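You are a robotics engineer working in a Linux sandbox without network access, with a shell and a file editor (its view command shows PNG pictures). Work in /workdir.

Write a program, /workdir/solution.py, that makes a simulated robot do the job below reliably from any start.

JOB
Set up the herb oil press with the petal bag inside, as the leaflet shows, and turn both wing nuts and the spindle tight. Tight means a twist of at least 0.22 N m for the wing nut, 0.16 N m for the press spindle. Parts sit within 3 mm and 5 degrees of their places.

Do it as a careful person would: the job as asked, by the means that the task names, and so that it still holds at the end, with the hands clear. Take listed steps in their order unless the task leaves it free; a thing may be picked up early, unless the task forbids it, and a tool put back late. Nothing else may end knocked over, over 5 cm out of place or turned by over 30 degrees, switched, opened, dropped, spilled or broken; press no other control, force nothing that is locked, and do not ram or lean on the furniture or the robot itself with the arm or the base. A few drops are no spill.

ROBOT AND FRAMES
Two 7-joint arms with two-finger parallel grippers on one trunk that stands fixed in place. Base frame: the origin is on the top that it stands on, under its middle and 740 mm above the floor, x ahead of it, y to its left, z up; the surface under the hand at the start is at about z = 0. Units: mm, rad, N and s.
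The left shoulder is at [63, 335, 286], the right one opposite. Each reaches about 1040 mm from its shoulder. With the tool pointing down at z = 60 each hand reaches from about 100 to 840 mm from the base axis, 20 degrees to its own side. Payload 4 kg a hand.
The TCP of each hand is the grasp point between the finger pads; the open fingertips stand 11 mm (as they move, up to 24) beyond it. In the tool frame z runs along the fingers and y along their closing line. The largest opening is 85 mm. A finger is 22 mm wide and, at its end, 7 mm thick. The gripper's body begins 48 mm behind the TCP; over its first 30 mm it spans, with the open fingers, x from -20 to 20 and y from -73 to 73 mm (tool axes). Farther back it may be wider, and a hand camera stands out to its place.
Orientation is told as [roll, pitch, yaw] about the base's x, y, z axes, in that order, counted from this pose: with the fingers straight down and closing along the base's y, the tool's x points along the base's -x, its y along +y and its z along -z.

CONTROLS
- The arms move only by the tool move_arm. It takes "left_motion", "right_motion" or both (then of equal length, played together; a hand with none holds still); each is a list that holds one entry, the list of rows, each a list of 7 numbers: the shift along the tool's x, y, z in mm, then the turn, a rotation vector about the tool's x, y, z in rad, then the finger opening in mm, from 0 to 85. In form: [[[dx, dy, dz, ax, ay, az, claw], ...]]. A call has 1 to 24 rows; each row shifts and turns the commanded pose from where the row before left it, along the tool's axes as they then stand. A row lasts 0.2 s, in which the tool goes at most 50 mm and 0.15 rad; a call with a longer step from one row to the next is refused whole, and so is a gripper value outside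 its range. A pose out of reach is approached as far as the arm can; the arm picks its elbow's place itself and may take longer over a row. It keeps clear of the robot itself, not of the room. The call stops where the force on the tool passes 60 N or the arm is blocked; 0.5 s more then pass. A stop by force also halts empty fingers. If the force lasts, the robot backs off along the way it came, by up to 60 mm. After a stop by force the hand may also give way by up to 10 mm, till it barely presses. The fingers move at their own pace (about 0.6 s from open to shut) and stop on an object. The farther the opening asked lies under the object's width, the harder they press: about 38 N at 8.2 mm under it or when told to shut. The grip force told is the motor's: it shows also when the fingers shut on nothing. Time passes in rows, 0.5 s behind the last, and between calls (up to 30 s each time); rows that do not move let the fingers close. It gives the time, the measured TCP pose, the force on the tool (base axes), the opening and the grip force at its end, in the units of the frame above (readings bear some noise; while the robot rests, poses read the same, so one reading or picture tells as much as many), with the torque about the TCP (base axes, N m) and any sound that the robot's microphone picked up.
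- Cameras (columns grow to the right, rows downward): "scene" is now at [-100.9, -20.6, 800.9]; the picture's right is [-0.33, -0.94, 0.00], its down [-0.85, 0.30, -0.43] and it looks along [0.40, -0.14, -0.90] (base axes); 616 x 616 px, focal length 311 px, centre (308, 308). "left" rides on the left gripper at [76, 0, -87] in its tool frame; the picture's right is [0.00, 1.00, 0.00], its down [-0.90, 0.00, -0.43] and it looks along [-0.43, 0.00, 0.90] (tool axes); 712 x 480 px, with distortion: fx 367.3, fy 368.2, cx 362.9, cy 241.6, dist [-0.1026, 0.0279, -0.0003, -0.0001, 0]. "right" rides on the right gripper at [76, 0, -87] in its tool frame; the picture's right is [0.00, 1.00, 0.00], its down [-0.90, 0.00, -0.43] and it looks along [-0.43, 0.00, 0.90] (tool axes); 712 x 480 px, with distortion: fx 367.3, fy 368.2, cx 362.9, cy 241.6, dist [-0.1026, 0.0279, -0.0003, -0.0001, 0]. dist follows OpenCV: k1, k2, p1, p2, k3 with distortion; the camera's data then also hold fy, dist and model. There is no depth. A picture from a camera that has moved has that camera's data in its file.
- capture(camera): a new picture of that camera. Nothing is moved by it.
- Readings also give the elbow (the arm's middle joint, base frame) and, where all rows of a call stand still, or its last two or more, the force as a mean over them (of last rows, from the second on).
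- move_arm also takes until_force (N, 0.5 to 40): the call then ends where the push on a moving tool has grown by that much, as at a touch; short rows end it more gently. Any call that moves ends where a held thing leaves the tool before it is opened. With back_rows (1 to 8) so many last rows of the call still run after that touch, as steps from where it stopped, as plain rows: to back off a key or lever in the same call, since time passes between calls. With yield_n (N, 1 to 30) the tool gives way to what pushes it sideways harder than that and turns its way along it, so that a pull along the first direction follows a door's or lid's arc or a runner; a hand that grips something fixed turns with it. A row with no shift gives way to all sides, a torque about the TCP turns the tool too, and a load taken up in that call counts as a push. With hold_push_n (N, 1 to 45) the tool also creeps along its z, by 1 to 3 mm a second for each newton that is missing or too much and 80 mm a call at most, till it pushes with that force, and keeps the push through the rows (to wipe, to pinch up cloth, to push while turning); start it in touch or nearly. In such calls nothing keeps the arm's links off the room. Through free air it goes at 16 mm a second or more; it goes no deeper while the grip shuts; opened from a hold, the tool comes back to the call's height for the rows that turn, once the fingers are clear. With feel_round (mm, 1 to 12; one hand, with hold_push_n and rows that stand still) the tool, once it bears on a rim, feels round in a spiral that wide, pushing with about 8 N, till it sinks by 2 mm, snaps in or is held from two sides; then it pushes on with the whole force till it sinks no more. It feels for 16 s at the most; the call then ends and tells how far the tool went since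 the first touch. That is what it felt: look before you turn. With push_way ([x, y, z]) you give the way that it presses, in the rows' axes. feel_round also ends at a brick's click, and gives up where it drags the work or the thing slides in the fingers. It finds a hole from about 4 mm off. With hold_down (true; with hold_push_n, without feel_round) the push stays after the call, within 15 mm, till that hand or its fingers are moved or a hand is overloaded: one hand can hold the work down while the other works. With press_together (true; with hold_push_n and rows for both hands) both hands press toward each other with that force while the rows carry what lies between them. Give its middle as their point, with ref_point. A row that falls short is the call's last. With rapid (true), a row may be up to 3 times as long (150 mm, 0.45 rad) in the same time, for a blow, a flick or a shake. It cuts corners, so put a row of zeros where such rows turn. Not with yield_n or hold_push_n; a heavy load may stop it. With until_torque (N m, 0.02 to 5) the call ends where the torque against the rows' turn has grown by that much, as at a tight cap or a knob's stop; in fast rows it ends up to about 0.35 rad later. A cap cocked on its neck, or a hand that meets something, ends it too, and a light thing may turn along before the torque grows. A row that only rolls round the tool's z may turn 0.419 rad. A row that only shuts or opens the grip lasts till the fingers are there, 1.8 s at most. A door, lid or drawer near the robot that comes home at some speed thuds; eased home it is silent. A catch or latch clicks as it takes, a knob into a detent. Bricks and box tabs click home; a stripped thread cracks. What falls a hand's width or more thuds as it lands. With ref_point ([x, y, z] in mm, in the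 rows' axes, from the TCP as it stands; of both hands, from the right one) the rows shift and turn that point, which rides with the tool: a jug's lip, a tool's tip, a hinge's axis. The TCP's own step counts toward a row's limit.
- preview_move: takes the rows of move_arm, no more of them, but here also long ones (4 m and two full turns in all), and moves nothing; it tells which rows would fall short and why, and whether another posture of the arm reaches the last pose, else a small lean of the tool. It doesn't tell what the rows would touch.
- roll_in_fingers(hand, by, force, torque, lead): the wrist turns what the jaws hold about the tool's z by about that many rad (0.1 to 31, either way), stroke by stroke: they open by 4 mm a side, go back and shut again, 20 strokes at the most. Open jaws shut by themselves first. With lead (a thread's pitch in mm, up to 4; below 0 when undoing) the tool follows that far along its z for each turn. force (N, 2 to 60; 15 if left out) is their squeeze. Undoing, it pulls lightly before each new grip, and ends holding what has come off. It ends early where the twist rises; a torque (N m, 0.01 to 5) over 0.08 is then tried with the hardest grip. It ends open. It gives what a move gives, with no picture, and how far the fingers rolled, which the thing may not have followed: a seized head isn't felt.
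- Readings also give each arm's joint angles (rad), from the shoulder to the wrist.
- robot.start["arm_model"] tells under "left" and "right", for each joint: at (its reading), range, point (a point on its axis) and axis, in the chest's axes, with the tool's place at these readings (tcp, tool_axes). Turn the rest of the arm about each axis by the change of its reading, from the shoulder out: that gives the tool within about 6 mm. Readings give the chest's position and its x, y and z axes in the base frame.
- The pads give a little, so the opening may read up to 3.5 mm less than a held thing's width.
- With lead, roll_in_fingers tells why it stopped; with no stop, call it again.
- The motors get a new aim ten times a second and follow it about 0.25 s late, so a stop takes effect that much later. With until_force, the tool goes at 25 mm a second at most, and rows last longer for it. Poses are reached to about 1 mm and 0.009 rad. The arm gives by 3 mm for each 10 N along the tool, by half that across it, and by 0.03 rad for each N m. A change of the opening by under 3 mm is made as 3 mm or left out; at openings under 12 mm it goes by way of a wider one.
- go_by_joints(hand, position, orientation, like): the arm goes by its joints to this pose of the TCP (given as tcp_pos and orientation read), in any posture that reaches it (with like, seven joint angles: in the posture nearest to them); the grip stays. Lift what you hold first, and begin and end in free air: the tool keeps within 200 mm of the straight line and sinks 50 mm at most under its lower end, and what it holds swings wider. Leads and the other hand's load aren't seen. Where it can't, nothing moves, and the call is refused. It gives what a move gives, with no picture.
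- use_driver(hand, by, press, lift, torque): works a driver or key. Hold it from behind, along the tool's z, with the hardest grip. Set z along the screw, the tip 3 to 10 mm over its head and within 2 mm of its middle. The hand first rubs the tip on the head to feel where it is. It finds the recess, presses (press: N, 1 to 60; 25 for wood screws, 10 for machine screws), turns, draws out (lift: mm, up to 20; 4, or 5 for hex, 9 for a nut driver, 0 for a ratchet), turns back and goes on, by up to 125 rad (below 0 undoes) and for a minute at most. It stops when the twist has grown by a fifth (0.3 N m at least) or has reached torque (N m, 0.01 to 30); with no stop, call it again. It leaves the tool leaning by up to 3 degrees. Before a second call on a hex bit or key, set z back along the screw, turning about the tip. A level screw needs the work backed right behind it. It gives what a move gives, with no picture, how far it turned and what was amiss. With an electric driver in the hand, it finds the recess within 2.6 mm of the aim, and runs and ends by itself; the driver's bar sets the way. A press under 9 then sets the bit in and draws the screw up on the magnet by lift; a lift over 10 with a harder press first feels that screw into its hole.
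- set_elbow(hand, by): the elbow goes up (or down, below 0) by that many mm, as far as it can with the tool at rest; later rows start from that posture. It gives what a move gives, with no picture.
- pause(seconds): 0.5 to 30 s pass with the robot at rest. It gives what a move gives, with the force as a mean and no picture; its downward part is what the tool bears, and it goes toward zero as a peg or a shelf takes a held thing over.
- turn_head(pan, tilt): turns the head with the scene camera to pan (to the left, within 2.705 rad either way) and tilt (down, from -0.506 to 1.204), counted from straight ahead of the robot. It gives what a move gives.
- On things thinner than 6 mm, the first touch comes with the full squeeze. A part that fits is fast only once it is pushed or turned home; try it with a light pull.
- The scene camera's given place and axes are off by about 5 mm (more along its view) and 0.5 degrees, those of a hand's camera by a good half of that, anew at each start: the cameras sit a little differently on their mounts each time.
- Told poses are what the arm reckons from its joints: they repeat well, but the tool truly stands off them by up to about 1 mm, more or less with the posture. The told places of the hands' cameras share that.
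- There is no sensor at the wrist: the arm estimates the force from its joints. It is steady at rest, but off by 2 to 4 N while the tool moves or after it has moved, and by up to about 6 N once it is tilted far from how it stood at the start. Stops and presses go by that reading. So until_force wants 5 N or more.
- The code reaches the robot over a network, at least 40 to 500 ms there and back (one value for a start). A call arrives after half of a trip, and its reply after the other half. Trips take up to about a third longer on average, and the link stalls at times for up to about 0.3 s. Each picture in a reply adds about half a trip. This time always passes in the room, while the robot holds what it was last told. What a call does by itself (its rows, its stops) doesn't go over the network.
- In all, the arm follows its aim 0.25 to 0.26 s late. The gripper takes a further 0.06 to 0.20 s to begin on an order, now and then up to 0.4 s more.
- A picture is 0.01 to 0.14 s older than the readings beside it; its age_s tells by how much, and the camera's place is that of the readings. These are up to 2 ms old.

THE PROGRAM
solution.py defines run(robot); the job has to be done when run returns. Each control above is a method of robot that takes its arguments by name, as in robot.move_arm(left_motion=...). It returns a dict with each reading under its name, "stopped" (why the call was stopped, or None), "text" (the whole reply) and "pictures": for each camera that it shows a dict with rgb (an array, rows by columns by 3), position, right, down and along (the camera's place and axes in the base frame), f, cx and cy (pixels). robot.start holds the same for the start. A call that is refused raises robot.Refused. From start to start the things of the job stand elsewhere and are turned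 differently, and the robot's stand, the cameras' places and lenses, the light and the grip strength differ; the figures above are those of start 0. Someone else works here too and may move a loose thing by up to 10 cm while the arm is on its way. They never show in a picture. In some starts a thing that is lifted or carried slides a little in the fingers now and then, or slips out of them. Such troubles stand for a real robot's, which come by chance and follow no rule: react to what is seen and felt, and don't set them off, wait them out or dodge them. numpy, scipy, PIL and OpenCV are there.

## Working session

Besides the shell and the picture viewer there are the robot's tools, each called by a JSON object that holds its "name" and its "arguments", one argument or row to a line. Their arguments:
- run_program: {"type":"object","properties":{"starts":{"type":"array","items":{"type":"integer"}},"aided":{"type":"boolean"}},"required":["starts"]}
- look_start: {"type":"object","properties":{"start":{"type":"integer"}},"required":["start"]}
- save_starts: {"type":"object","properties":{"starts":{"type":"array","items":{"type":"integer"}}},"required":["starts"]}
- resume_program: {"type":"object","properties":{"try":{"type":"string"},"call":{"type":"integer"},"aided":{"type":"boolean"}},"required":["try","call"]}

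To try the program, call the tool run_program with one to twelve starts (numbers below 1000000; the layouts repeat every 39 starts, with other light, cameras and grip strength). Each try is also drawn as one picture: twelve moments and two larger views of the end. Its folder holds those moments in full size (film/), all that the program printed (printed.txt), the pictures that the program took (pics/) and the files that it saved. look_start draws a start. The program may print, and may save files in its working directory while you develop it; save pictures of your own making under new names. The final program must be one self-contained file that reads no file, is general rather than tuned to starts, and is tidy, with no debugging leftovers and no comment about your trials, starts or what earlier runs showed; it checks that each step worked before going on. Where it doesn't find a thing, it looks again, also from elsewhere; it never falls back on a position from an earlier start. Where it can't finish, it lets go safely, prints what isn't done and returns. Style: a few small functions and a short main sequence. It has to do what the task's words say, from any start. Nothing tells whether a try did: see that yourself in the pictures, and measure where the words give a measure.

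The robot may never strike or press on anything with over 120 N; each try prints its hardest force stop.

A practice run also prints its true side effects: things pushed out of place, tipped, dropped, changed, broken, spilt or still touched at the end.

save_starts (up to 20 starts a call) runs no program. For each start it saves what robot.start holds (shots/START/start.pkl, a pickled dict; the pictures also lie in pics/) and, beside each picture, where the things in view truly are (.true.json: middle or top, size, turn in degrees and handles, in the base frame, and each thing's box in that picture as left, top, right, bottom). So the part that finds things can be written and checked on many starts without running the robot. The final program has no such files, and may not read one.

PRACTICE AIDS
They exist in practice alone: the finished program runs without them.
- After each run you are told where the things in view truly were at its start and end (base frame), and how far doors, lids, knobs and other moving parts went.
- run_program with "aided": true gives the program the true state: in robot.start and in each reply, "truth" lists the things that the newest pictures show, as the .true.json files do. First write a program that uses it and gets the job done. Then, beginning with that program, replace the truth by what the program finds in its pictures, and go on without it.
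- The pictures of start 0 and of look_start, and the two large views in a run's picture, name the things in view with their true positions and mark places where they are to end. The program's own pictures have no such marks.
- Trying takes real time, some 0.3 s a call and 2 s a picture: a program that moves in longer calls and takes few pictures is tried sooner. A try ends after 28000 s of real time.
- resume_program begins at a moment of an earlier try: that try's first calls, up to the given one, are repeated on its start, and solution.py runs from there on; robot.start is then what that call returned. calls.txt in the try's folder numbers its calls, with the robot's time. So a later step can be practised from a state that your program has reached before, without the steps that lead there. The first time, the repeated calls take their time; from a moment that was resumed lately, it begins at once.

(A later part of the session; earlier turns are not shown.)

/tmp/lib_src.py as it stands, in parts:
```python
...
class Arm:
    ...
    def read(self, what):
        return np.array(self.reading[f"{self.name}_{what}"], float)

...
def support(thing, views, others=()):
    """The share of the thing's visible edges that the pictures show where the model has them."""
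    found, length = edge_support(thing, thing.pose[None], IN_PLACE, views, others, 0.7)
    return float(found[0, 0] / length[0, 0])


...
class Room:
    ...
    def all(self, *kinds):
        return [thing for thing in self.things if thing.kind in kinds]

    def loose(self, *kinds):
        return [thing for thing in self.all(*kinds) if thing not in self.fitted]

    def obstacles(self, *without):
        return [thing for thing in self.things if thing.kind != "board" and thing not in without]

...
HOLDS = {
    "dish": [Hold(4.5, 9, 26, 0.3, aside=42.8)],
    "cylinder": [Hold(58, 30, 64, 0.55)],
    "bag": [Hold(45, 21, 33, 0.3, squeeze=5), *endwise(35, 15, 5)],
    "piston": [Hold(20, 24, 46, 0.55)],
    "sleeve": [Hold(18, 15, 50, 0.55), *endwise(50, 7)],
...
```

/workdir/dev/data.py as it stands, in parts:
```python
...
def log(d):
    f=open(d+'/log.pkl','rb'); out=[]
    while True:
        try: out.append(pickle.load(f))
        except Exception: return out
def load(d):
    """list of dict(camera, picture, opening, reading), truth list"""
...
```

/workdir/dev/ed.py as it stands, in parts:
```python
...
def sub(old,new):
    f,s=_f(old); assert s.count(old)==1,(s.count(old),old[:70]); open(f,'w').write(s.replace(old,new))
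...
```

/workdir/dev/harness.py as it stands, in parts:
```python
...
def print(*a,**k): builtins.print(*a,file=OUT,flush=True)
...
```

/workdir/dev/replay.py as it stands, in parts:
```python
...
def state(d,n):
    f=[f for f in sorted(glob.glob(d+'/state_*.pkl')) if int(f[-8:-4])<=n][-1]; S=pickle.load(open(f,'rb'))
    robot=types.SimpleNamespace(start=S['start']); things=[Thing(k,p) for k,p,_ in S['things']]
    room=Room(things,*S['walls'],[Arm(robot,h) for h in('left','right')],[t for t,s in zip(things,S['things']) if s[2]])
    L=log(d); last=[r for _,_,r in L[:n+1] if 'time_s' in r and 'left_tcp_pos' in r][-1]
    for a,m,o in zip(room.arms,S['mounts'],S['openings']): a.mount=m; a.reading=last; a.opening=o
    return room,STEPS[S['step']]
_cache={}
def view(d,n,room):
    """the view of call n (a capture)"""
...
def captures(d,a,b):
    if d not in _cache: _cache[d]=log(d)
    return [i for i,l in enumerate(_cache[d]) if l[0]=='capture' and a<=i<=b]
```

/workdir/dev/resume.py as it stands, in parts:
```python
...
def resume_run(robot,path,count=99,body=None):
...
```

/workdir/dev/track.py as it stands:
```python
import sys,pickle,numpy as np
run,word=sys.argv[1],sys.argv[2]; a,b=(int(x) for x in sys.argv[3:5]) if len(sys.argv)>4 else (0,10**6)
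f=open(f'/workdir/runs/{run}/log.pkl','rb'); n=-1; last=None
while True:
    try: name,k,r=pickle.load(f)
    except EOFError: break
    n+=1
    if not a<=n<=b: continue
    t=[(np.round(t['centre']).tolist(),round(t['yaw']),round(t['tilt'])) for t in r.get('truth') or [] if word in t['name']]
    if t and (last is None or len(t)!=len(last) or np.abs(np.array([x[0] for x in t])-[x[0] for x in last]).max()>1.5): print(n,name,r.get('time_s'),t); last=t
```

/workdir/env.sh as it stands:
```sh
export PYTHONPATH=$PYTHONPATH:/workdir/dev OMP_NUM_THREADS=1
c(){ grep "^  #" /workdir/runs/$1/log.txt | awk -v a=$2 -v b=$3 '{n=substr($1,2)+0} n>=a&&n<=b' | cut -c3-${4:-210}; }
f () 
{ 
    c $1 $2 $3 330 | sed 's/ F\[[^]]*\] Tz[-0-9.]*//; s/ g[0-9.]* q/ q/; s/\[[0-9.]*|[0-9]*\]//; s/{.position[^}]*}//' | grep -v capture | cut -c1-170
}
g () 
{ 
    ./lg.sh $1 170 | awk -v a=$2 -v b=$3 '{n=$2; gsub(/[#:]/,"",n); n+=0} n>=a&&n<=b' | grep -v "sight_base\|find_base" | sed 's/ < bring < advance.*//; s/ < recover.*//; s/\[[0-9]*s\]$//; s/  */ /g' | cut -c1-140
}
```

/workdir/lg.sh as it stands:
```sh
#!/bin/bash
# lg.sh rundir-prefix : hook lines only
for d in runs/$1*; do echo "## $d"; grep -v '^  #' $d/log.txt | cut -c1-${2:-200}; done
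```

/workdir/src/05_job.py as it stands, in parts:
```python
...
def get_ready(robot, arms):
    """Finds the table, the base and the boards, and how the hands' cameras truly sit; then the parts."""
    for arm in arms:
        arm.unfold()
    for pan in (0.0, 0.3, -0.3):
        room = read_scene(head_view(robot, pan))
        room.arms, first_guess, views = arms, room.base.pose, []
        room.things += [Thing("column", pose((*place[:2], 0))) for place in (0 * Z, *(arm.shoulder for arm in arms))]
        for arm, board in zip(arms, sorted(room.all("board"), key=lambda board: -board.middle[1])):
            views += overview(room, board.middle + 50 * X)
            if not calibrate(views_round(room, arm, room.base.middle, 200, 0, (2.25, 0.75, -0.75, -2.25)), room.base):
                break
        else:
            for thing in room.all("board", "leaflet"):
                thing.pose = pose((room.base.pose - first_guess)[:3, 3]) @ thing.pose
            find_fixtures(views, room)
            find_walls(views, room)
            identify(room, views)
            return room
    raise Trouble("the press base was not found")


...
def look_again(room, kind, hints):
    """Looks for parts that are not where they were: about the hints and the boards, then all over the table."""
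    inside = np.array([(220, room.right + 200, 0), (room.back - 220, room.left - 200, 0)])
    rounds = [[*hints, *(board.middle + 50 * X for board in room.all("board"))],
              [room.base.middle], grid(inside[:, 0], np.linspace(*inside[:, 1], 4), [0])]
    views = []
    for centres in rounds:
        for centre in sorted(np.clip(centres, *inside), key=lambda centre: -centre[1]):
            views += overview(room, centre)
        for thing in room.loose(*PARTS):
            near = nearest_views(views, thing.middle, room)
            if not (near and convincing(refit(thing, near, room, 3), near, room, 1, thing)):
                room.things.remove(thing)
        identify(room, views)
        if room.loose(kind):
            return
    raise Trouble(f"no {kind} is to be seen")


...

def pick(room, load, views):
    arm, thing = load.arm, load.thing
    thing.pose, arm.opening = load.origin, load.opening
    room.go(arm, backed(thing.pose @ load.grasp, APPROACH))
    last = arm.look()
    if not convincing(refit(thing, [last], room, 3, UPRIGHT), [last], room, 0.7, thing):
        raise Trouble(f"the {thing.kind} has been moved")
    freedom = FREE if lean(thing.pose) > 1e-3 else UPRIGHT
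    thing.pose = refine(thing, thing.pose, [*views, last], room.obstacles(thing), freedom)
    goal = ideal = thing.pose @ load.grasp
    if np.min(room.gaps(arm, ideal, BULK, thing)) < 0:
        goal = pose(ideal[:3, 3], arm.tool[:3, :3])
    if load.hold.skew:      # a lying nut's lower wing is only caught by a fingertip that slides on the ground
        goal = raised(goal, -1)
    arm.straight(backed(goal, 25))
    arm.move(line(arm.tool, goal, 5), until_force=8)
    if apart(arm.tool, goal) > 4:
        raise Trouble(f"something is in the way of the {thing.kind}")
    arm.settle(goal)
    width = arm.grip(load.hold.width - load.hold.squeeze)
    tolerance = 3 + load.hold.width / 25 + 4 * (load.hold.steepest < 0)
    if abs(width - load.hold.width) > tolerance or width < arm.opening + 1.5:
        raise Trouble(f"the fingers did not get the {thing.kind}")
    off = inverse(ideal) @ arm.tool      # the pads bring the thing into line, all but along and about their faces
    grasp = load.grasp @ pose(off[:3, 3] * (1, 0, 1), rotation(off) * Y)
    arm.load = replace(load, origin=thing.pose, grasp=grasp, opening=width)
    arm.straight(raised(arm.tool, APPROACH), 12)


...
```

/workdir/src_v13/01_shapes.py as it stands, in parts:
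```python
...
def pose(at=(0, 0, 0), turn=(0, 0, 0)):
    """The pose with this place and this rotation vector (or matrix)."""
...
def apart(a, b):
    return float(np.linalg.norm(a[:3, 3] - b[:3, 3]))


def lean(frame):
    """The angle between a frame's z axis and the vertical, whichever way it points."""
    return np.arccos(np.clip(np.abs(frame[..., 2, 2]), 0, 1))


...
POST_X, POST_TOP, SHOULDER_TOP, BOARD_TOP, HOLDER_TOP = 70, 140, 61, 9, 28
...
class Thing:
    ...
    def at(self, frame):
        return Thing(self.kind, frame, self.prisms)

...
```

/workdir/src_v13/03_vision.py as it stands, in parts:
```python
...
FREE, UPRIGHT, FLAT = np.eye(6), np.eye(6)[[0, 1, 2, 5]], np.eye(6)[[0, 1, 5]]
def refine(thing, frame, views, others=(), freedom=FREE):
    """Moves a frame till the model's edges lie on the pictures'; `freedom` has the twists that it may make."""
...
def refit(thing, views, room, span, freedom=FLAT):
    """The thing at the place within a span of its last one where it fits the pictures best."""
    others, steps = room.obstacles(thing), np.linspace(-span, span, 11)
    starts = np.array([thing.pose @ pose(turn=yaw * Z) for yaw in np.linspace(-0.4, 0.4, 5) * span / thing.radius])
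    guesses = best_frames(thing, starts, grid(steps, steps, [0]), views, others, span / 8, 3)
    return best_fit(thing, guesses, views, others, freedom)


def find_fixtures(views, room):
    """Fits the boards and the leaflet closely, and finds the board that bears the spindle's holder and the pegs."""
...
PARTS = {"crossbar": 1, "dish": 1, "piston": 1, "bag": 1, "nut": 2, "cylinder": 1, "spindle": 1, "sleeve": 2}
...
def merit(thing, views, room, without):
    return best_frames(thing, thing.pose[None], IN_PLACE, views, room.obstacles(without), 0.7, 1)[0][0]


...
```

```bash
cd /workdir && . ./env.sh && cat dev/ed.py && python - <<'E'
from ed import *
sub('05_job.py','''def pick(room, load, views):''','''def leaning_in_holder(room, spindle, views):
    """The spindle's pose in the holder.  With its knob off the middle it leans, and a straight grip would jam it."""
    holder = refit(room.all("holder")[0], views, room, 3, UPRIGHT)
    off, lever = (spindle.middle - holder.middle) * (1, 1, 0), HOLDS["spindle"][0].low + 9 - HOLDER_TOP / 2
    if np.linalg.norm(off) < 2.2:
        return spindle.pose
    return pose(holder.middle, np.cross(Z, off) / lever) @ pose(-holder.middle - off) @ spindle.pose


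def pick(room, load, views):''')
sub('05_job.py','''    goal = ideal = thing.pose @ load.grasp
''','''    if thing.kind == "spindle" and apart(thing.pose, room.all("holder")[0].pose) < 9:
        thing.pose = leaning_in_holder(room, thing, [*views, last])
    goal = ideal = thing.pose @ load.grasp
''')
sub('03_vision.py','''    for thing in room.all("board", "leaflet"):
        thing.pose = refit(thing, views, room, 40 if thing.kind == "leaflet" else 15).pose
''','''    room.things = [thing for thing in room.things if thing.kind not in ("pegs", "holder")]
    for thing in room.all("board", "leaflet"):
        fits = [refit(thing, views, room, span) for span in (15, 40)]
        thing.pose = max(fits, key=lambda fit: merit(fit, views, room, thing)).pose
''')
sub('05_job.py','''        for thing in room.loose(*PARTS):
            near = nearest_views''','''        find_fixtures(views, room)
        for thing in room.loose(*PARTS):
            near = nearest_views''')
E
grep -n "def apart" -A4 src/01_shapes.py
cat > /tmp/h2.py <<'E'
import re,glob,sys,time
from replay import *
import replay
np.set_printoptions(precision=1,suppress=True)
d='/workdir/runs/041_start2008'
n=581; room,step=state(d,n); views=[view(d,c,room) for c in captures(d,n-4,n+6)[:3]]
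sp=room.all('spindle')[0]; sp.pose=refine(sp,pose((360,-383,9)),views,room.obstacles(sp),UPRIGHT)
print(apart(sp.pose,room.all('holder')[0].pose)); p=leaning_in_holder(room,sp,views); print(sp.at(p).middle,np.degrees(lean(p)),p[:3,3],[ (t['centre'],t['tilt']) for t in views[-1].truth if 'spindle' in t['name']])
for d in sorted(glob.glob('/workdir/runs/03[67]_*')+glob.glob('/workdir/runs/041*')):
    L=open(d+'/log.txt').read().split('\n'); last=0; k=0
    for l in L:
        m=re.match(r'find_base #(\d+)',l)
        if m: last=int(m[1])
        m=re.match(r'look_again #(\d+)',l)
        if not m: continue
        n=int(m[1]); k+=1
        if k>(5 if '2008' in d else 1): continue
        room,step=state(d,last); views=[view(d,c,room) for c in captures(d,last+1,n)]
        b=[t.middle for t in room.all('board','leaflet','holder')]; t0=time.time(); find_fixtures(views,room)
        print(d[-13:],n,len(views),[np.linalg.norm(t.middle-x).round(1).item() for t,x in zip(room.all('board','leaflet','holder'),b)],'%.0fs'%(time.time()-t0),flush=True)
    replay._cache.clear()
E
./build.sh dev/hooks.py; head -20 dev/lib.py; python /tmp/h2.py
```

```text
import glob
def _f(old):
    fs=[f for f in sorted(glob.glob('/workdir/src/0*.py'))+['/workdir/dev/hooks.py'] if old in open(f).read()]
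    assert len(fs)==1,(fs,old[:70]); return fs[0],open(fs[0]).read()
def sub(old,new):
    f,s=_f(old); assert s.count(old)==1,(s.count(old),old[:70]); open(f,'w').write(s.replace(old,new))
def between(a,b,new):
    f,s=_f(a); assert s.count(a)==1,a; i=s.index(a); j=s.index(b,i+1) if b else len(s); open(f,'w').write(s[:i]+new+s[j:])
52:def apart(a, b):
53-    return float(np.linalg.norm(a[:3, 3] - b[:3, 3]))
54-
55-
56-def lean(frame):
1959 solution.py
"""dev: the program's sources as a module, plus drawing"""
import glob,sys,time
sys.path.insert(0,'/workdir/dev')
exec(compile(''.join(open(f).read() for f in sorted(glob.glob('/workdir/src/0*.py'))),'/tmp/lib_src.py','exec'))
open('/tmp/lib_src.py','w').write(''.join(open(f).read() for f in sorted(glob.glob('/workdir/src/0*.py'))))
from data import load,surveys,log
np.set_printoptions(precision=2,suppress=True,linewidth=200); cv2.setNumThreads(1)
def tool_of(r,h): return pose(r[h+'_tcp_pos'],Rotation.from_euler('xyz',r[h+'_orientation']).as_matrix())@DOWN
def views_of(shots,mounts):
    return [View(s['picture'],mounts.get(s['camera']),None if s['camera']=='scene' else hand_model(tool_of(s['reading'],s['camera']),s['reading'][s['camera']+'_opening'])) for s in shots]
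def draw(view,things,focus=None,size=300,others=(),label='',half=None):
    if focus is None: s=1; c=view.size/2; W,H=view.size
    else:
        c=view.project(focus.middle); h=half or np.linalg.norm(view.slopes(focus.middle),2)*focus.radius*1.15; s=size/2/h; W=H=size
    M=np.array([[s,0,W/2-s*c[0]],[0,s,H/2-s*c[1]]]); im=cv2.warpAffine(view.smooth[...,::-1].copy(),M,(int(W),int(H)),flags=cv2.INTER_CUBIC)
    im=(255*(np.clip(im,0,255)/255.)**.75).astype('u1')
    for t in things:
        P,n,w=seen_edges(t,t.pose[None],view,[o for o in others if o is not t])
        for p in view.project(P[w>0])@M[:,:2].T+M[:,2]: cv2.circle(im,(int(p[0]*4),int(p[1]*4)),3,(255,0,255),-1,cv2.LINE_AA,2)
    cv2.putText(im,label,(2,12),0,.42,(0,0,0),3);cv2.putText(im,label,(2,12),0,.42,(0,255,255),1)
4.236242956571692Traceback (most recent call last):
  File "<stdin>", line 2, in <module>
TypeError: sub() takes 2 positional arguments but 3 were given
Traceback (most recent call last):
  File "/tmp/h2.py", line 8, in <module>
    print(apart(sp.pose,room.all('holder')[0].pose)); p=leaning_in_holder(room,sp,views); print(sp.at(p).middle,np.degrees(lean(p)),p[:3,3],[ (t['centre'],t['tilt']) for t in views[-1].truth if 'spindle' in t['name']])
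                                                        ^^^^^^^^^^^^^^^^^
NameError: name 'leaning_in_holder' is not defined
```

```bash
cd /workdir && . ./env.sh && python - <<'E'
from ed import *
sub('''def pick(room, load, views):''','''def leaning_in_holder(room, spindle, views):
    """The spindle's pose in the holder.  With its knob off the middle it leans, and a straight grip would jam it."""
    holder = refit(room.all("holder")[0], views, room, 3, UPRIGHT)
    off = (spindle.middle - holder.middle) * (1, 1, 0)
    if np.linalg.norm(off) < 2.2:
        return spindle.pose
    lever = spindle.prisms[-1].corners[:, 2].mean() - HOLDER_TOP / 2
    return pose(holder.middle, np.cross(Z, off) / lever) @ pose(-holder.middle - off) @ spindle.pose


def pick(room, load, views):''')
sub('''    goal = ideal = thing.pose @ load.grasp
''','''    if thing.kind == "spindle" and apart(thing.pose, room.all("holder")[0].pose) < 9:
        thing.pose = leaning_in_holder(room, thing, [*views, last])
    goal = ideal = thing.pose @ load.grasp
''')
sub('''    for thing in room.all("board", "leaflet"):
        thing.pose = refit(thing, views, room, 40 if thing.kind == "leaflet" else 15).pose
''','''    room.things = [thing for thing in room.things if thing.kind not in ("pegs", "holder")]
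    for thing in room.all("board", "leaflet"):
        fits = [refit(thing, views, room, span) for span in (15, 40)]
        thing.pose = max(fits, key=lambda fit: merit(fit, views, room, thing)).pose
''')
sub('''        for thing in room.loose(*PARTS):
            near = nearest_views''','''        find_fixtures(views, room)
        for thing in room.loose(*PARTS):
            near = nearest_views''')
E
python /tmp/h2.py
```

```text
4.236242956571692
[ 358.8 -385.1   49.6] 4.212935283086956 [ 356.9 -387.4    9.2] [([359.0, -386.0, 51.0], 4)]
s/036_start64 432 9 [0.1, 0.3, 0.4, 0.2] 2s
s/036_start67 131 9 [0.6, 0.1, 2.6, 0.1] 2s
s/036_start68 343 9 [1.3, 1.2, 0.2, 1.2] 2s
s/036_start73 384 9 [0.2, 0.9, 1.1, 1.4] 2s
s/036_start76 123 6 [0.1, 0.6, 0.4, 1.1] 2s
s/036_start77 385 9 [2.9, 1.0, 6.1, 0.9] 2s
s/036_start87 390 9 [0.4, 0.1, 1.2, 0.3] 2s
s/036_start90 146 9 [1.3, 1.8, 1.4, 1.4] 2s
/037_start101 147 9 [1.6, 1.0, 0.6, 0.9] 2s
/037_start113 370 9 [1.3, 0.2, 0.7, 0.3] 2s
/037_start129 368 9 [0.1, 0.5, 1.3, 0.8] 2s
s/037_start96 472 9 [1.2, 1.1, 2.6, 1.3] 2s
041_start2002 120 5 [2.3, 0.7, 4.0, 1.2] 1s
041_start2008 106 9 [0.5, 2.4, 2.2, 2.5] 2s
041_start2008 409 9 [0.9, 1.8, 3.5, 1.9] 2s
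041_start2008 577 9 [0.2, 0.8, 1.8, 0.9] 2s
041_start2008 627 9 [0.1, 27.3, 12.9, 28.4] 2s
041_start2008 687 9 [0.5, 41.3, 12.6, 37.0] 3s
041_start2009 92 7 [0.4, 0.4, 7.5, 0.4] 2s
```

```bash
cd /workdir && . ./env.sh && grep -n '"leaflet"' src/01_shapes.py; cat > /tmp/h3.py <<'E'
import re,glob,sys,time
from replay import *
import replay
np.set_printoptions(precision=1,suppress=True)
for d in sorted(glob.glob('/workdir/runs/03[67]_*')+glob.glob('/workdir/runs/041*')):
    L=open(d+'/log.txt').read().split('\n'); last=0; k=0
    for l in L:
        m=re.match(r'find_base #(\d+)',l)
        if m: last=int(m[1])
        m=re.match(r'look_again #(\d+)',l)
        if not m: continue
        n=int(m[1]); k+=1
        if k>(4 if '2008' in d else 1): continue
        room,step=state(d,last); views=[view(d,c,room) for c in captures(d,last+1,n)]
        tr=[t['centre'] for v in views for t in v.truth if 'leaflet' in t['name']][-1]
        lf=room.all('leaflet')[0]; fits=[lf]+[refit(lf,views,room,s) for s in (15,40)]
        print(d[-13:],n,*[f"{(f.middle-tr)[:2]} {merit(f,views,room,lf):.0f} {support(f,views,room.obstacles(lf)):.2f} |" for f in fits],flush=True)
    replay._cache.clear()
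E
python /tmp/h3.py
```

```text
219:    "leaflet": [upright([(-96.5, 0), (96.5, 0), (0, 265)], 420)],
s/036_start64 432 [1.5 1.1] 919 0.73 | [1.3 1.4] 873 0.71 | [1.3 1.4] 874 0.71 |
s/036_start67 131 [3.  0.2] 590 0.81 | [ 3.  -2.4] 585 0.81 | [ 3.  -2.4] 585 0.81 |
s/036_start68 343 [ 0.4 -0.6] 841 0.69 | [ 0.5 -0.5] 848 0.69 | [ 0.5 -0.5] 850 0.69 |
s/036_start73 384 [1.2 2.5] 837 0.73 | [1.2 1.4] 854 0.74 | [1.2 1.4] 854 0.74 |
s/036_start76 123 [1.1 0.3] 537 0.73 | [ 1.2 -0.1] 546 0.74 | [ 1.2 -0.1] 546 0.74 |
s/036_start77 385 [5.7 2.9] 552 0.57 | [0.3 0.2] 1127 0.76 | [0.3 0.2] 1122 0.76 |
s/036_start87 390 [ 3.6 -0.4] 775 0.77 | [3.5 0.8] 792 0.78 | [3.5 0.8] 789 0.78 |
s/036_start90 146 [1.9 0.3] 782 0.75 | [ 1.1 -0.8] 829 0.77 | [ 1.1 -0.8] 828 0.77 |
/037_start101 147 [2.3 2.6] 751 0.75 | [1.8 2.5] 767 0.76 | [1.8 2.5] 766 0.76 |
/037_start113 370 [ 3.6 -0.7] 719 0.75 | [ 3.1 -0.2] 700 0.74 | [ 3.1 -0.2] 700 0.74 |
/037_start129 368 [3.  0.2] 867 0.73 | [ 2.1 -0.8] 1001 0.79 | [ 2.2 -0.7] 1001 0.79 |
s/037_start96 472 [0.8 2.6] 709 0.68 | [0.5 5.2] 735 0.69 | [0.5 5.2] 735 0.69 |
041_start2002 120 [5.3 2.8] 286 0.62 | [1.4 2.2] 393 0.70 | [3.6 2.4] 331 0.65 |
041_start2008 106 [0.8 1.3] 880 0.76 | [ 1.  -0.9] 869 0.76 | [ 1.  -0.9] 867 0.75 |
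041_start2008 409 [0.8 1.3] 846 0.77 | [0.6 4.9] 701 0.68 | [0.6 4.9] 703 0.68 |
041_start2008 577 [0.8 1.3] 933 0.75 | [0.4 3.1] 879 0.72 | [0.4 3.1] 884 0.72 |
041_start2008 627 [-11.2  -2.7] 117 0.40 | [0.5 2.8] 873 0.75 | [0.5 2.8] 874 0.75 |
041_start2009 92 [1.  4.5] 306 0.55 | [ 1.8 -4.1] 504 0.69 | [ 1.9 -3. ] 529 0.71 |
```

```bash
cd /workdir && . ./env.sh && cat dev/resume.py; cat /tmp/r1.py; cat build.sh; ls runs/041_start2008/state_05* ; sed -n 575,582p runs/041_start2008/calls.txt | cut -c1-100
```

```text
def restored(robot,path):
    import types
    S=pickle.load(open(path,'rb')); things=[Thing(k,p) for k,p,_ in S['things']]
    arms=[Arm(types.SimpleNamespace(start=S['start']),h) for h in('left','right')]
    room=Room(things,*S['walls'],arms,[t for t,s in zip(things,S['things']) if s[2]])
    for a,m,o in zip(arms,S['mounts'],S['openings']):
        a.robot=robot; a.mount=m; a.opening=o
        a.reading=robot.start if 'left_tcp_pos' in robot.start else robot.pause(seconds=0.5)
    return room,S['step']
def resume_run(robot,path,count=99,body=None):
    R[0]=Log(robot)
    try:
        room,first=restored(R[0],path)
        if body: return body(room)
        for step in STEPS[first:first+count]: carry_out(room,step)
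        clear_hands(room)
    except Exception: say(traceback.format_exc()); builtins.print('CRASH',traceback.format_exc()[-300:])

def probe_press(room,idx):
    for i in idx:
        step=STEPS[i]; place=place_for(room,step,0)
        there=[t for t in room.all(step.kind) if np.linalg.norm((t.middle-place[:3,3])[:2])<10]
        th=there[0] if there else Thing(step.kind,place)
        old=th.pose
        if not there: room.things.append(th)
        th.pose=pose((2,-2,0))@place_for(room,step,step.mouth)
        cv=G['convincing']; sup=[]
        def spy(fit,views,room,*a): sup.append(support(fit,views,room.obstacles(th))); return cv(fit,views,room,*a)
        G['convincing']=spy
        r=found_in_press(room,th,step); G['convincing']=cv
        builtins.print(step.kind,'there' if there else 'absent','->',r,np.round(sup,2),th.pose[:3,3].round(1),in_press(room,th,step,step.rest))
        th.pose=old
        if not there: room.things.remove(th)
def run(robot):
    n=82 if robot.start['time_s']<250 else 241
    resume_run(robot,f'/workdir/runs/037_start133/state_{n:04d}.pkl',body=lambda room: probe_press(room,(0,1,2,3,4,6) if n==82 else (7,8,9,6,5)))
#!/bin/bash
# build.sh [dev files]: src/0*.py (+ dev files) -> solution.py
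cd /workdir; cat src/0*.py "$@" > solution.py; python3 -c "import ast;ast.parse(open('solution.py').read())"; wc -l solution.py
runs/041_start2008/state_0526.pkl
runs/041_start2008/state_0577.pkl
575 1067.9 s capture
576 1071.8 s move_arm
577 1071.8 s capture
578 1076.0 s move_arm
579 1076.1 s capture
580 1080.5 s move_arm
581 1080.6 s capture
582 1082.5 s move_arm
```

```bash
cd /workdir && . ./env.sh && cat > /tmp/r1.py <<'E'

def run(robot):
    resume_run(robot,'/workdir/runs/041_start2008/state_0577.pkl')
E
./build.sh dev/hooks.py dev/resume.py /tmp/r1.py
```

```text
1995 solution.py
```

{"name": "resume_program", "arguments": {
  "try": "041_start2008",
  "call": 577,
  "aided": true
}}

```text
start 2008: the program ran to its end; ended at 1644 s after 259 calls; force stops 0; side effects: none; picture: runs/042_start2008/film.png
truly, at the start (base frame, mm): press base middle [238.0, -148.0, 70.0], turned -90.0 degrees; drip dish middle [213.0, 92.0, 22.0], turned -90.0 degrees; perforated cylinder middle [403.0, 240.0, 38.0], turned 57.0 degrees; petal bag middle [385.0, 0.0, 23.0], turned -121.0 degrees; wooden piston middle [315.0, 247.0, 32.0], turned 178.0 degrees; crossbar middle [273.0, -508.0, 24.0], turned 0.0 degrees; spacer sleeve middle [331.0, -434.0, 34.0], turned 89.0 degrees; spacer sleeve middle [407.0, -377.0, 34.0], turned -173.0 degrees; wing nut middle [273.0, -428.0, 21.0], turned 0.0 degrees; press spindle middle [357.0, -311.0, 21.0], turned 42.0 degrees; press leaflet middle [533.0, -134.0, 133.0], turned -90.0 degrees; dish board middle [273.0, 132.0, 5.0], turned -90.0 degrees; screw board middle [273.0, -428.0, 19.0], turned -90.0 degrees
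truly, at the end (base frame, mm): press base middle [238.0, -148.0, 70.0], turned -90.0 degrees; drip dish middle [238.0, -148.0, 25.0], turned -116.0 degrees; perforated cylinder middle [238.0, -148.0, 48.0], turned -26.0 degrees; wooden piston middle [238.0, -149.0, 81.0], turned 131.0 degrees; crossbar middle [237.0, -149.0, 117.0], turned 90.0 degrees; spacer sleeve middle [237.0, -217.0, 85.0], turned 135.0 degrees; spacer sleeve middle [239.0, -78.0, 85.0], turned -123.0 degrees; wing nut middle [238.0, -78.0, 136.0], turned -32.0 degrees; wing nut middle [238.0, -218.0, 136.0], turned 18.0 degrees; press spindle middle [237.0, -149.0, 147.0], turned 111.0 degrees; desk fan plug middle [636.0, 560.0, 290.0], turned -90.0 degrees; desk fan cord middle [371.0, 603.0, 171.0]; press leaflet middle [533.0, -134.0, 133.0], turned -90.0 degrees
```

```bash
cd /workdir && . ./env.sh && g 042_start2008 0 300; python dev/track.py 042_start2008 "screw board"; python dev/track.py 042_start2008 "spindle"
```

```text
## runs/042_start2008
next_move #0 spindle fit 2 right w45/61 tilt 7>0 to [ 236. -147. 121.] 
inspect #4 spindle [ 360. -383. 50.] err[ 1.3 3. -1.4] t0/4 moved 4.0 sup 0.74 
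next_move #4 spindle fit 1 right w45/61 tilt 0>0 to [ 236. -147. 121.] 
pick #13 op 45.5 [ 359. -385. 94.] err[-0.8 1.1 -2.3] t4/5 
TROUBLE #14: the right arm did not get through: stopped in row 7 (right hand): the held thing left the tool; the commanded pose is now the m
look_again #52 spi[ 303 -295 35] 
next_move #52 spindle shift 30 right w12/28 tilt 3>26 to [ 461. -423. 5.] 
inspect #56 spindle [ 304. -295. 35.] err[0.2 1.8 0.6] t94/94 moved 0.7 sup 0.70 
next_move #56 spindle shift 29 right w12/28 tilt 4>26 to [ 461. -423. 5.] 
pick #64 op 11.7 [ 304. -295. 79.] err[1.7 2. 1.5] t94/94 
TROUBLE #66: the spindle has tilted in the fingers @ check_grasp < set_down
check_grasp #71 [ 481. -456. 47.] err[ 7.1 -10.3 -16.8] t71/93 sup 0.59 SLID [-0. 0. 0.] [-0. -0. -0.] 
lower #75 calls 4 off [ 0.2 0. -10.8] F[0.9 0.9 1.8] [ 480. -456. 7.] err[ 6.1 -10. -16.8] t72/93 
put_aside #77 
look_again #113 spi[ 473 -443 24] 
next_move #113 spindle stand 17 right w45/61 tilt 34>60 to [ 357. -385. 9.] 
inspect #117 holder [ 357.6 -386.7 23.7] t0 moved 1.9 sup 0.86 
inspect #123 spindle [ 472. -444. 22.] err[-1.4 1.9 -1.7] t92/94 moved 2.1 sup 0.69 
next_move #123 spindle stand 17 right w45/61 tilt 32>60 to [ 358. -387. 10.] 
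pick #130 op 45.2 [ 472. -444. 69.] err[-0.8 3.1 -1.4] t93/94 
TROUBLE #135: the right arm did not get through: stopped in row 1 (right hand): the held thing left the tool; the commanded pose is now the 
look_again #175 spi[ 239 -238 25] 
next_move #175 spindle shift 40 right w19/35 tilt 30>35 to [281. 117. 14.] 
inspect #179 spindle [ 239. -237. 25.] err[0.3 2.8 0.4] t94/94 moved 0.9 sup 0.69 
next_move #179 spindle shift 40 right w19/35 tilt 30>35 to [281. 117. 14.] 
pick #186 op 19.2 [ 240. -238. 70.] err[-0.5 2.2 1.3] t94/93 
check_grasp #188 [303. 86. 54.] err[0.2 3.7 0.6] t72/70 sup 0.74 SLID [-5.1 0. -2.2] [ 0. -0. 0.] 
lower #192 calls 4 off [ 0.6 0. -3. ] F[ 1.1 1.6 -0.4] [301. 84. 24.] err[ 0.7 1. -1.1] t72/75 
next_move #194 spindle stand 16 right w45/61 tilt 49>22 to [ 358. -386. 9.] 
inspect #199 holder [ 357.4 -386.7 23.2] t0 moved 1.4 sup 0.85 
inspect #205 spindle [298. 84. 25.] err[-1.3 1.6 0.1] t74/75 moved 3.2 sup 0.59 
next_move #205 spindle stand 15 right w45/61 tilt 44>30 to [ 357. -387. 9.] 
pick #212 op 45.2 [297. 83. 70.] err[-0.7 1.4 -0.3] t75/75 
check_grasp #216 [ 358. -386. 104.] err[-0.4 1.8 0.7] t0/0 sup 0.80 SLID [ 0.6 -0. -3.6] [-0. -0. 0.] 
lower #220 calls 4 off [-0.2 1.2 2.7] F[ 1.8 -1.3 0.7] [ 357. -386. 52.] err[0.3 1.4 1.4] t0/0 
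next_move #222 spindle fit 4 right w45/61 tilt 0>0 to [ 237. -147. 121.] 
inspect #228 spindle [ 358. -386. 50.] err[-0.2 1.9 -1.4] t0/0 moved 2.9 sup 0.81 
next_move #228 spindle fit 4 right w45/61 tilt 0>0 to [ 237. -147. 121.] 
pick #235 op 45.5 [ 358. -386. 94.] err[ 0.2 0.6 -1.3] t0/0 
check_grasp #237 [ 236. -147. 196.] err[-1.1 0.6 -1.8] t0/0 sup 0.82 SLID [-0. 0. 0.] [-0. -0. -0.] 
lower #241 calls 4 off [-0.2 -1. -0.2] F[1.2 1.8 2.4] [ 237. -148. 161.] err[-0.2 1. -1.9] t0/0 
confirm #245 [ 237. -147. 161.] err[ 0.4 1.8 -1. ] t0/0 local [0.3 0.6 0. ] 
turn_spindle #250 calls 2 
confirm #252 [ 236. -147. 145.] err[-0.5 2.3 -1.7] t0/0 local [ 0.1 -0.7 0. ] 
carry_out #252 ==== spindle done t=1636.0 real=700 
0 start 1071.8 [([273.0, -428.0, 19.0], -90, 0)]
0 start 1071.8 [([359.0, -386.0, 51.0], 62, 4)]
13 move_arm 1088.7 [([360.0, -386.0, 96.0], 62, 5)]
14 move_arm 1090.4 [([306.0, -297.0, 32.0], 125, 90)]
15 move_arm 1091.2 [([304.0, -297.0, 34.0], 126, 94)]
64 move_arm 1187.9 [([302.0, -297.0, 78.0], 126, 94)]
65 move_arm 1191.9 [([482.0, -458.0, 48.0], -153, 71)]
69 move_arm 1196.7 [([482.0, -458.0, 206.0], -153, 71)]
70 move_arm 1198.3 [([475.0, -446.0, 64.0], -150, 93)]
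73 move_arm 1201.2 [([472.0, -445.0, 39.0], -150, 94)]
74 move_arm 1202.0 [([474.0, -446.0, 39.0], -149, 93)]
75 move_arm 1204.1 [([474.0, -446.0, 24.0], -150, 93)]
130 move_arm 1304.2 [([473.0, -447.0, 70.0], -150, 94)]
131 move_arm 1306.4 [([458.0, -425.0, 124.0], -179, 93)]
132 move_arm 1308.6 [([430.0, -406.0, 112.0], 101, 65)]
133 move_arm 1310.8 [([380.0, -393.0, 104.0], 36, 19)]
134 set_elbow 1311.9 [([239.0, -240.0, 24.0], 142, 92)]
186 move_arm 1408.7 [([240.0, -240.0, 69.0], 139, 93)]
187 move_arm 1414.6 [([304.0, 83.0, 53.0], -141, 70)]
189 move_arm 1415.7 [([300.0, 81.0, 53.0], -141, 70)]
190 move_arm 1417.5 [([301.0, 81.0, 29.0], -141, 69)]
191 move_arm 1418.3 [([301.0, 81.0, 31.0], -141, 69)]
192 move_arm 1419.9 [([300.0, 83.0, 25.0], -144, 75)]
212 move_arm 1464.7 [([298.0, 82.0, 70.0], -144, 75)]
213 move_arm 1468.5 [([369.0, -91.0, 199.0], -57, 54)]
214 move_arm 1471.8 [([355.0, -386.0, 180.0], 48, 0)]
215 move_arm 1473.0 [([358.0, -388.0, 102.0], 48, 0)]
218 move_arm 1475.9 [([358.0, -389.0, 81.0], 48, 1)]
220 move_arm 1479.8 [([357.0, -387.0, 51.0], 48, 0)]
235 move_arm 1499.8 [([358.0, -387.0, 95.0], 48, 0)]
236 move_arm 1502.5 [([236.0, -148.0, 198.0], 109, 0)]
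238 move_arm 1503.8 [([238.0, -147.0, 197.0], 108, 0)]
239 move_arm 1505.6 [([238.0, -147.0, 172.0], 108, 0)]
241 move_arm 1508.2 [([237.0, -149.0, 163.0], 109, 0)]
249 roll_in_fingers 1568.8 [([237.0, -149.0, 154.0], 38, 0)]
250 roll_in_fingers 1634.8 [([237.0, -149.0, 147.0], 111, 0)]
```

```bash
cd /workdir && . ./env.sh; c 042_start2008 11 14 260; c 042_start2008 128 135 260; for d in runs/03[2-7]_* runs/041*; do n=$(grep -c "TROUBLE.*\(left the tool\|slipped\)" $d/log.txt); m=$(grep -c "^pick" $d/log.txt); [ $n -gt 0 ] && echo -n "${d:5} $n/$m; "; done
```

```text
#11 t1086.1 r 1  p[360.1,-382.2,93.4] o[0.07,-0.004,2.552] F[0.6,1.7,-2.0] Tz-0.04 op61.0/61.1 g0.1 q[0.0,0.4,0.2,2.2,0.0,0.6,-0.5]   [1.0|20]
#12 t1087.3 r 1  p[360.0,-382.4,93.8] o[0.072,-0.004,2.552] F[0.3,1.2,-1.2] Tz-0.07 op35.0/45.5 g29.0 q[0.0,0.4,0.2,2.2,0.0,0.6,-0.5]   [1.8|22]
#13 t1088.7 r 4  p[360.6,-382.1,138.0] o[0.07,-0.004,2.552] F[-0.5,-0.4,-2.9] Tz-0.18 op35.0/45.5 g28.4 q[0.0,0.3,0.2,2.2,0.0,0.7,-0.5]   [2.5|25]
#14 t1090.4 r 9  p[321.5,-229.5,198.5] o[0.042,0.008,3.021] F[0.4,0.5,-2.7] Tz-0.08 op35.0/35.1 g0.2 q[0.3,0.1,-0.1,2.2,0.1,0.9,-0.6] stopped in row 7 (right hand): the held thing left the tool; the commanded pose is now the measured one {'heard': 'thud'} [3
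#128 t1301.7 r 1  p[492.0,-477.7,35.6] o[0.004,0.566,-1.054] F[-1.5,-2.2,0.9] Tz-0.12 op61.0/61.1 g0.0 q[-0.7,1.0,-0.3,1.3,-0.1,1.3,2.6]   [0.8|310]
#129 t1302.8 r 1  p[492.1,-477.8,35.7] o[0.004,0.566,-1.054] F[-1.3,-2.1,1.2] Tz-0.11 op35.0/45.2 g30.1 q[-0.7,1.0,-0.3,1.3,-0.1,1.3,2.6]   [1.4|312]
#130 t1304.2 r 4  p[491.7,-478.3,81.1] o[-0.005,0.567,-1.059] F[-1.9,-0.4,0.1] Tz-0.05 op35.0/45.2 g29.7 q[-0.6,1.0,-0.3,1.3,-0.1,1.4,2.6]   [2.0|314]
#131 t1306.4 r 8  p[463.2,-461.3,134.7] o[-0.457,0.506,-1.808] F[0.7,-2.4,-0.7] Tz0.03 op35.0/45.2 g30.0 q[-0.6,0.9,-0.1,1.3,-0.2,1.6,2.0]   [3.7|318]
#132 t1308.6 r 8  p[419.9,-435.3,134.6] o[-0.822,-0.115,-2.669] F[0.8,-1.1,-0.7] Tz0.0 op35.0/45.2 g30.0 q[-0.5,0.9,0.2,1.4,-0.4,1.7,1.2]   [3.7|321]
#133 t1310.8 r 8  p[378.7,-407.8,142.6] o[-0.527,-0.881,2.792] F[3.2,-3.4,0.2] Tz0.3 op35.0/45.5 g0.4 q[-0.3,0.9,0.4,1.5,-0.5,1.8,0.4]   [3.8|325]
#134 t1311.9 r set_elbow {'by': 80.29} p[378.7,-407.8,142.4] o[-0.517,-0.88,2.787] F[2.5,-2.5,0.0] Tz0.24 op/35.1 g0.1 q[-0.4,0.9,0.3,1.5,-0.5,1.8,0.3]   [2.2|327]
#135 t1312.4 r 3  p[377.3,-406.9,142.6] o[-0.487,-0.903,2.746] F[3.0,-2.5,1.0] Tz0.25 op35.0/35.1 g0.0 q[-0.4,0.9,0.3,1.5,-0.5,1.8,0.3] stopped in row 1 (right hand): the held thing left the tool; the commanded pose is now the measured one  [0.8|328]
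032_start42 1/13; 033_start48 1/11; 033_start51 1/18; 033_start54 1/11; 034_start48 2/5; 036_start68 3/11; 036_start87 2/14; 036_start90 2/15; 037_start101 2/17; 037_start129 1/13; 041_start2002 2/15; 041_start2008 4/16; 
```

```bash
cd /workdir && . ./env.sh && awk 'length>120{print FILENAME": "FNR}' src/*.py; rm -rf src_v13; cp -r src src_v13; ./build.sh dev/hooks.py; df -h /workdir | tail -1
```

```text
1974 solution.py
/dev/vda        252G  6.6G   75G   9% /
```

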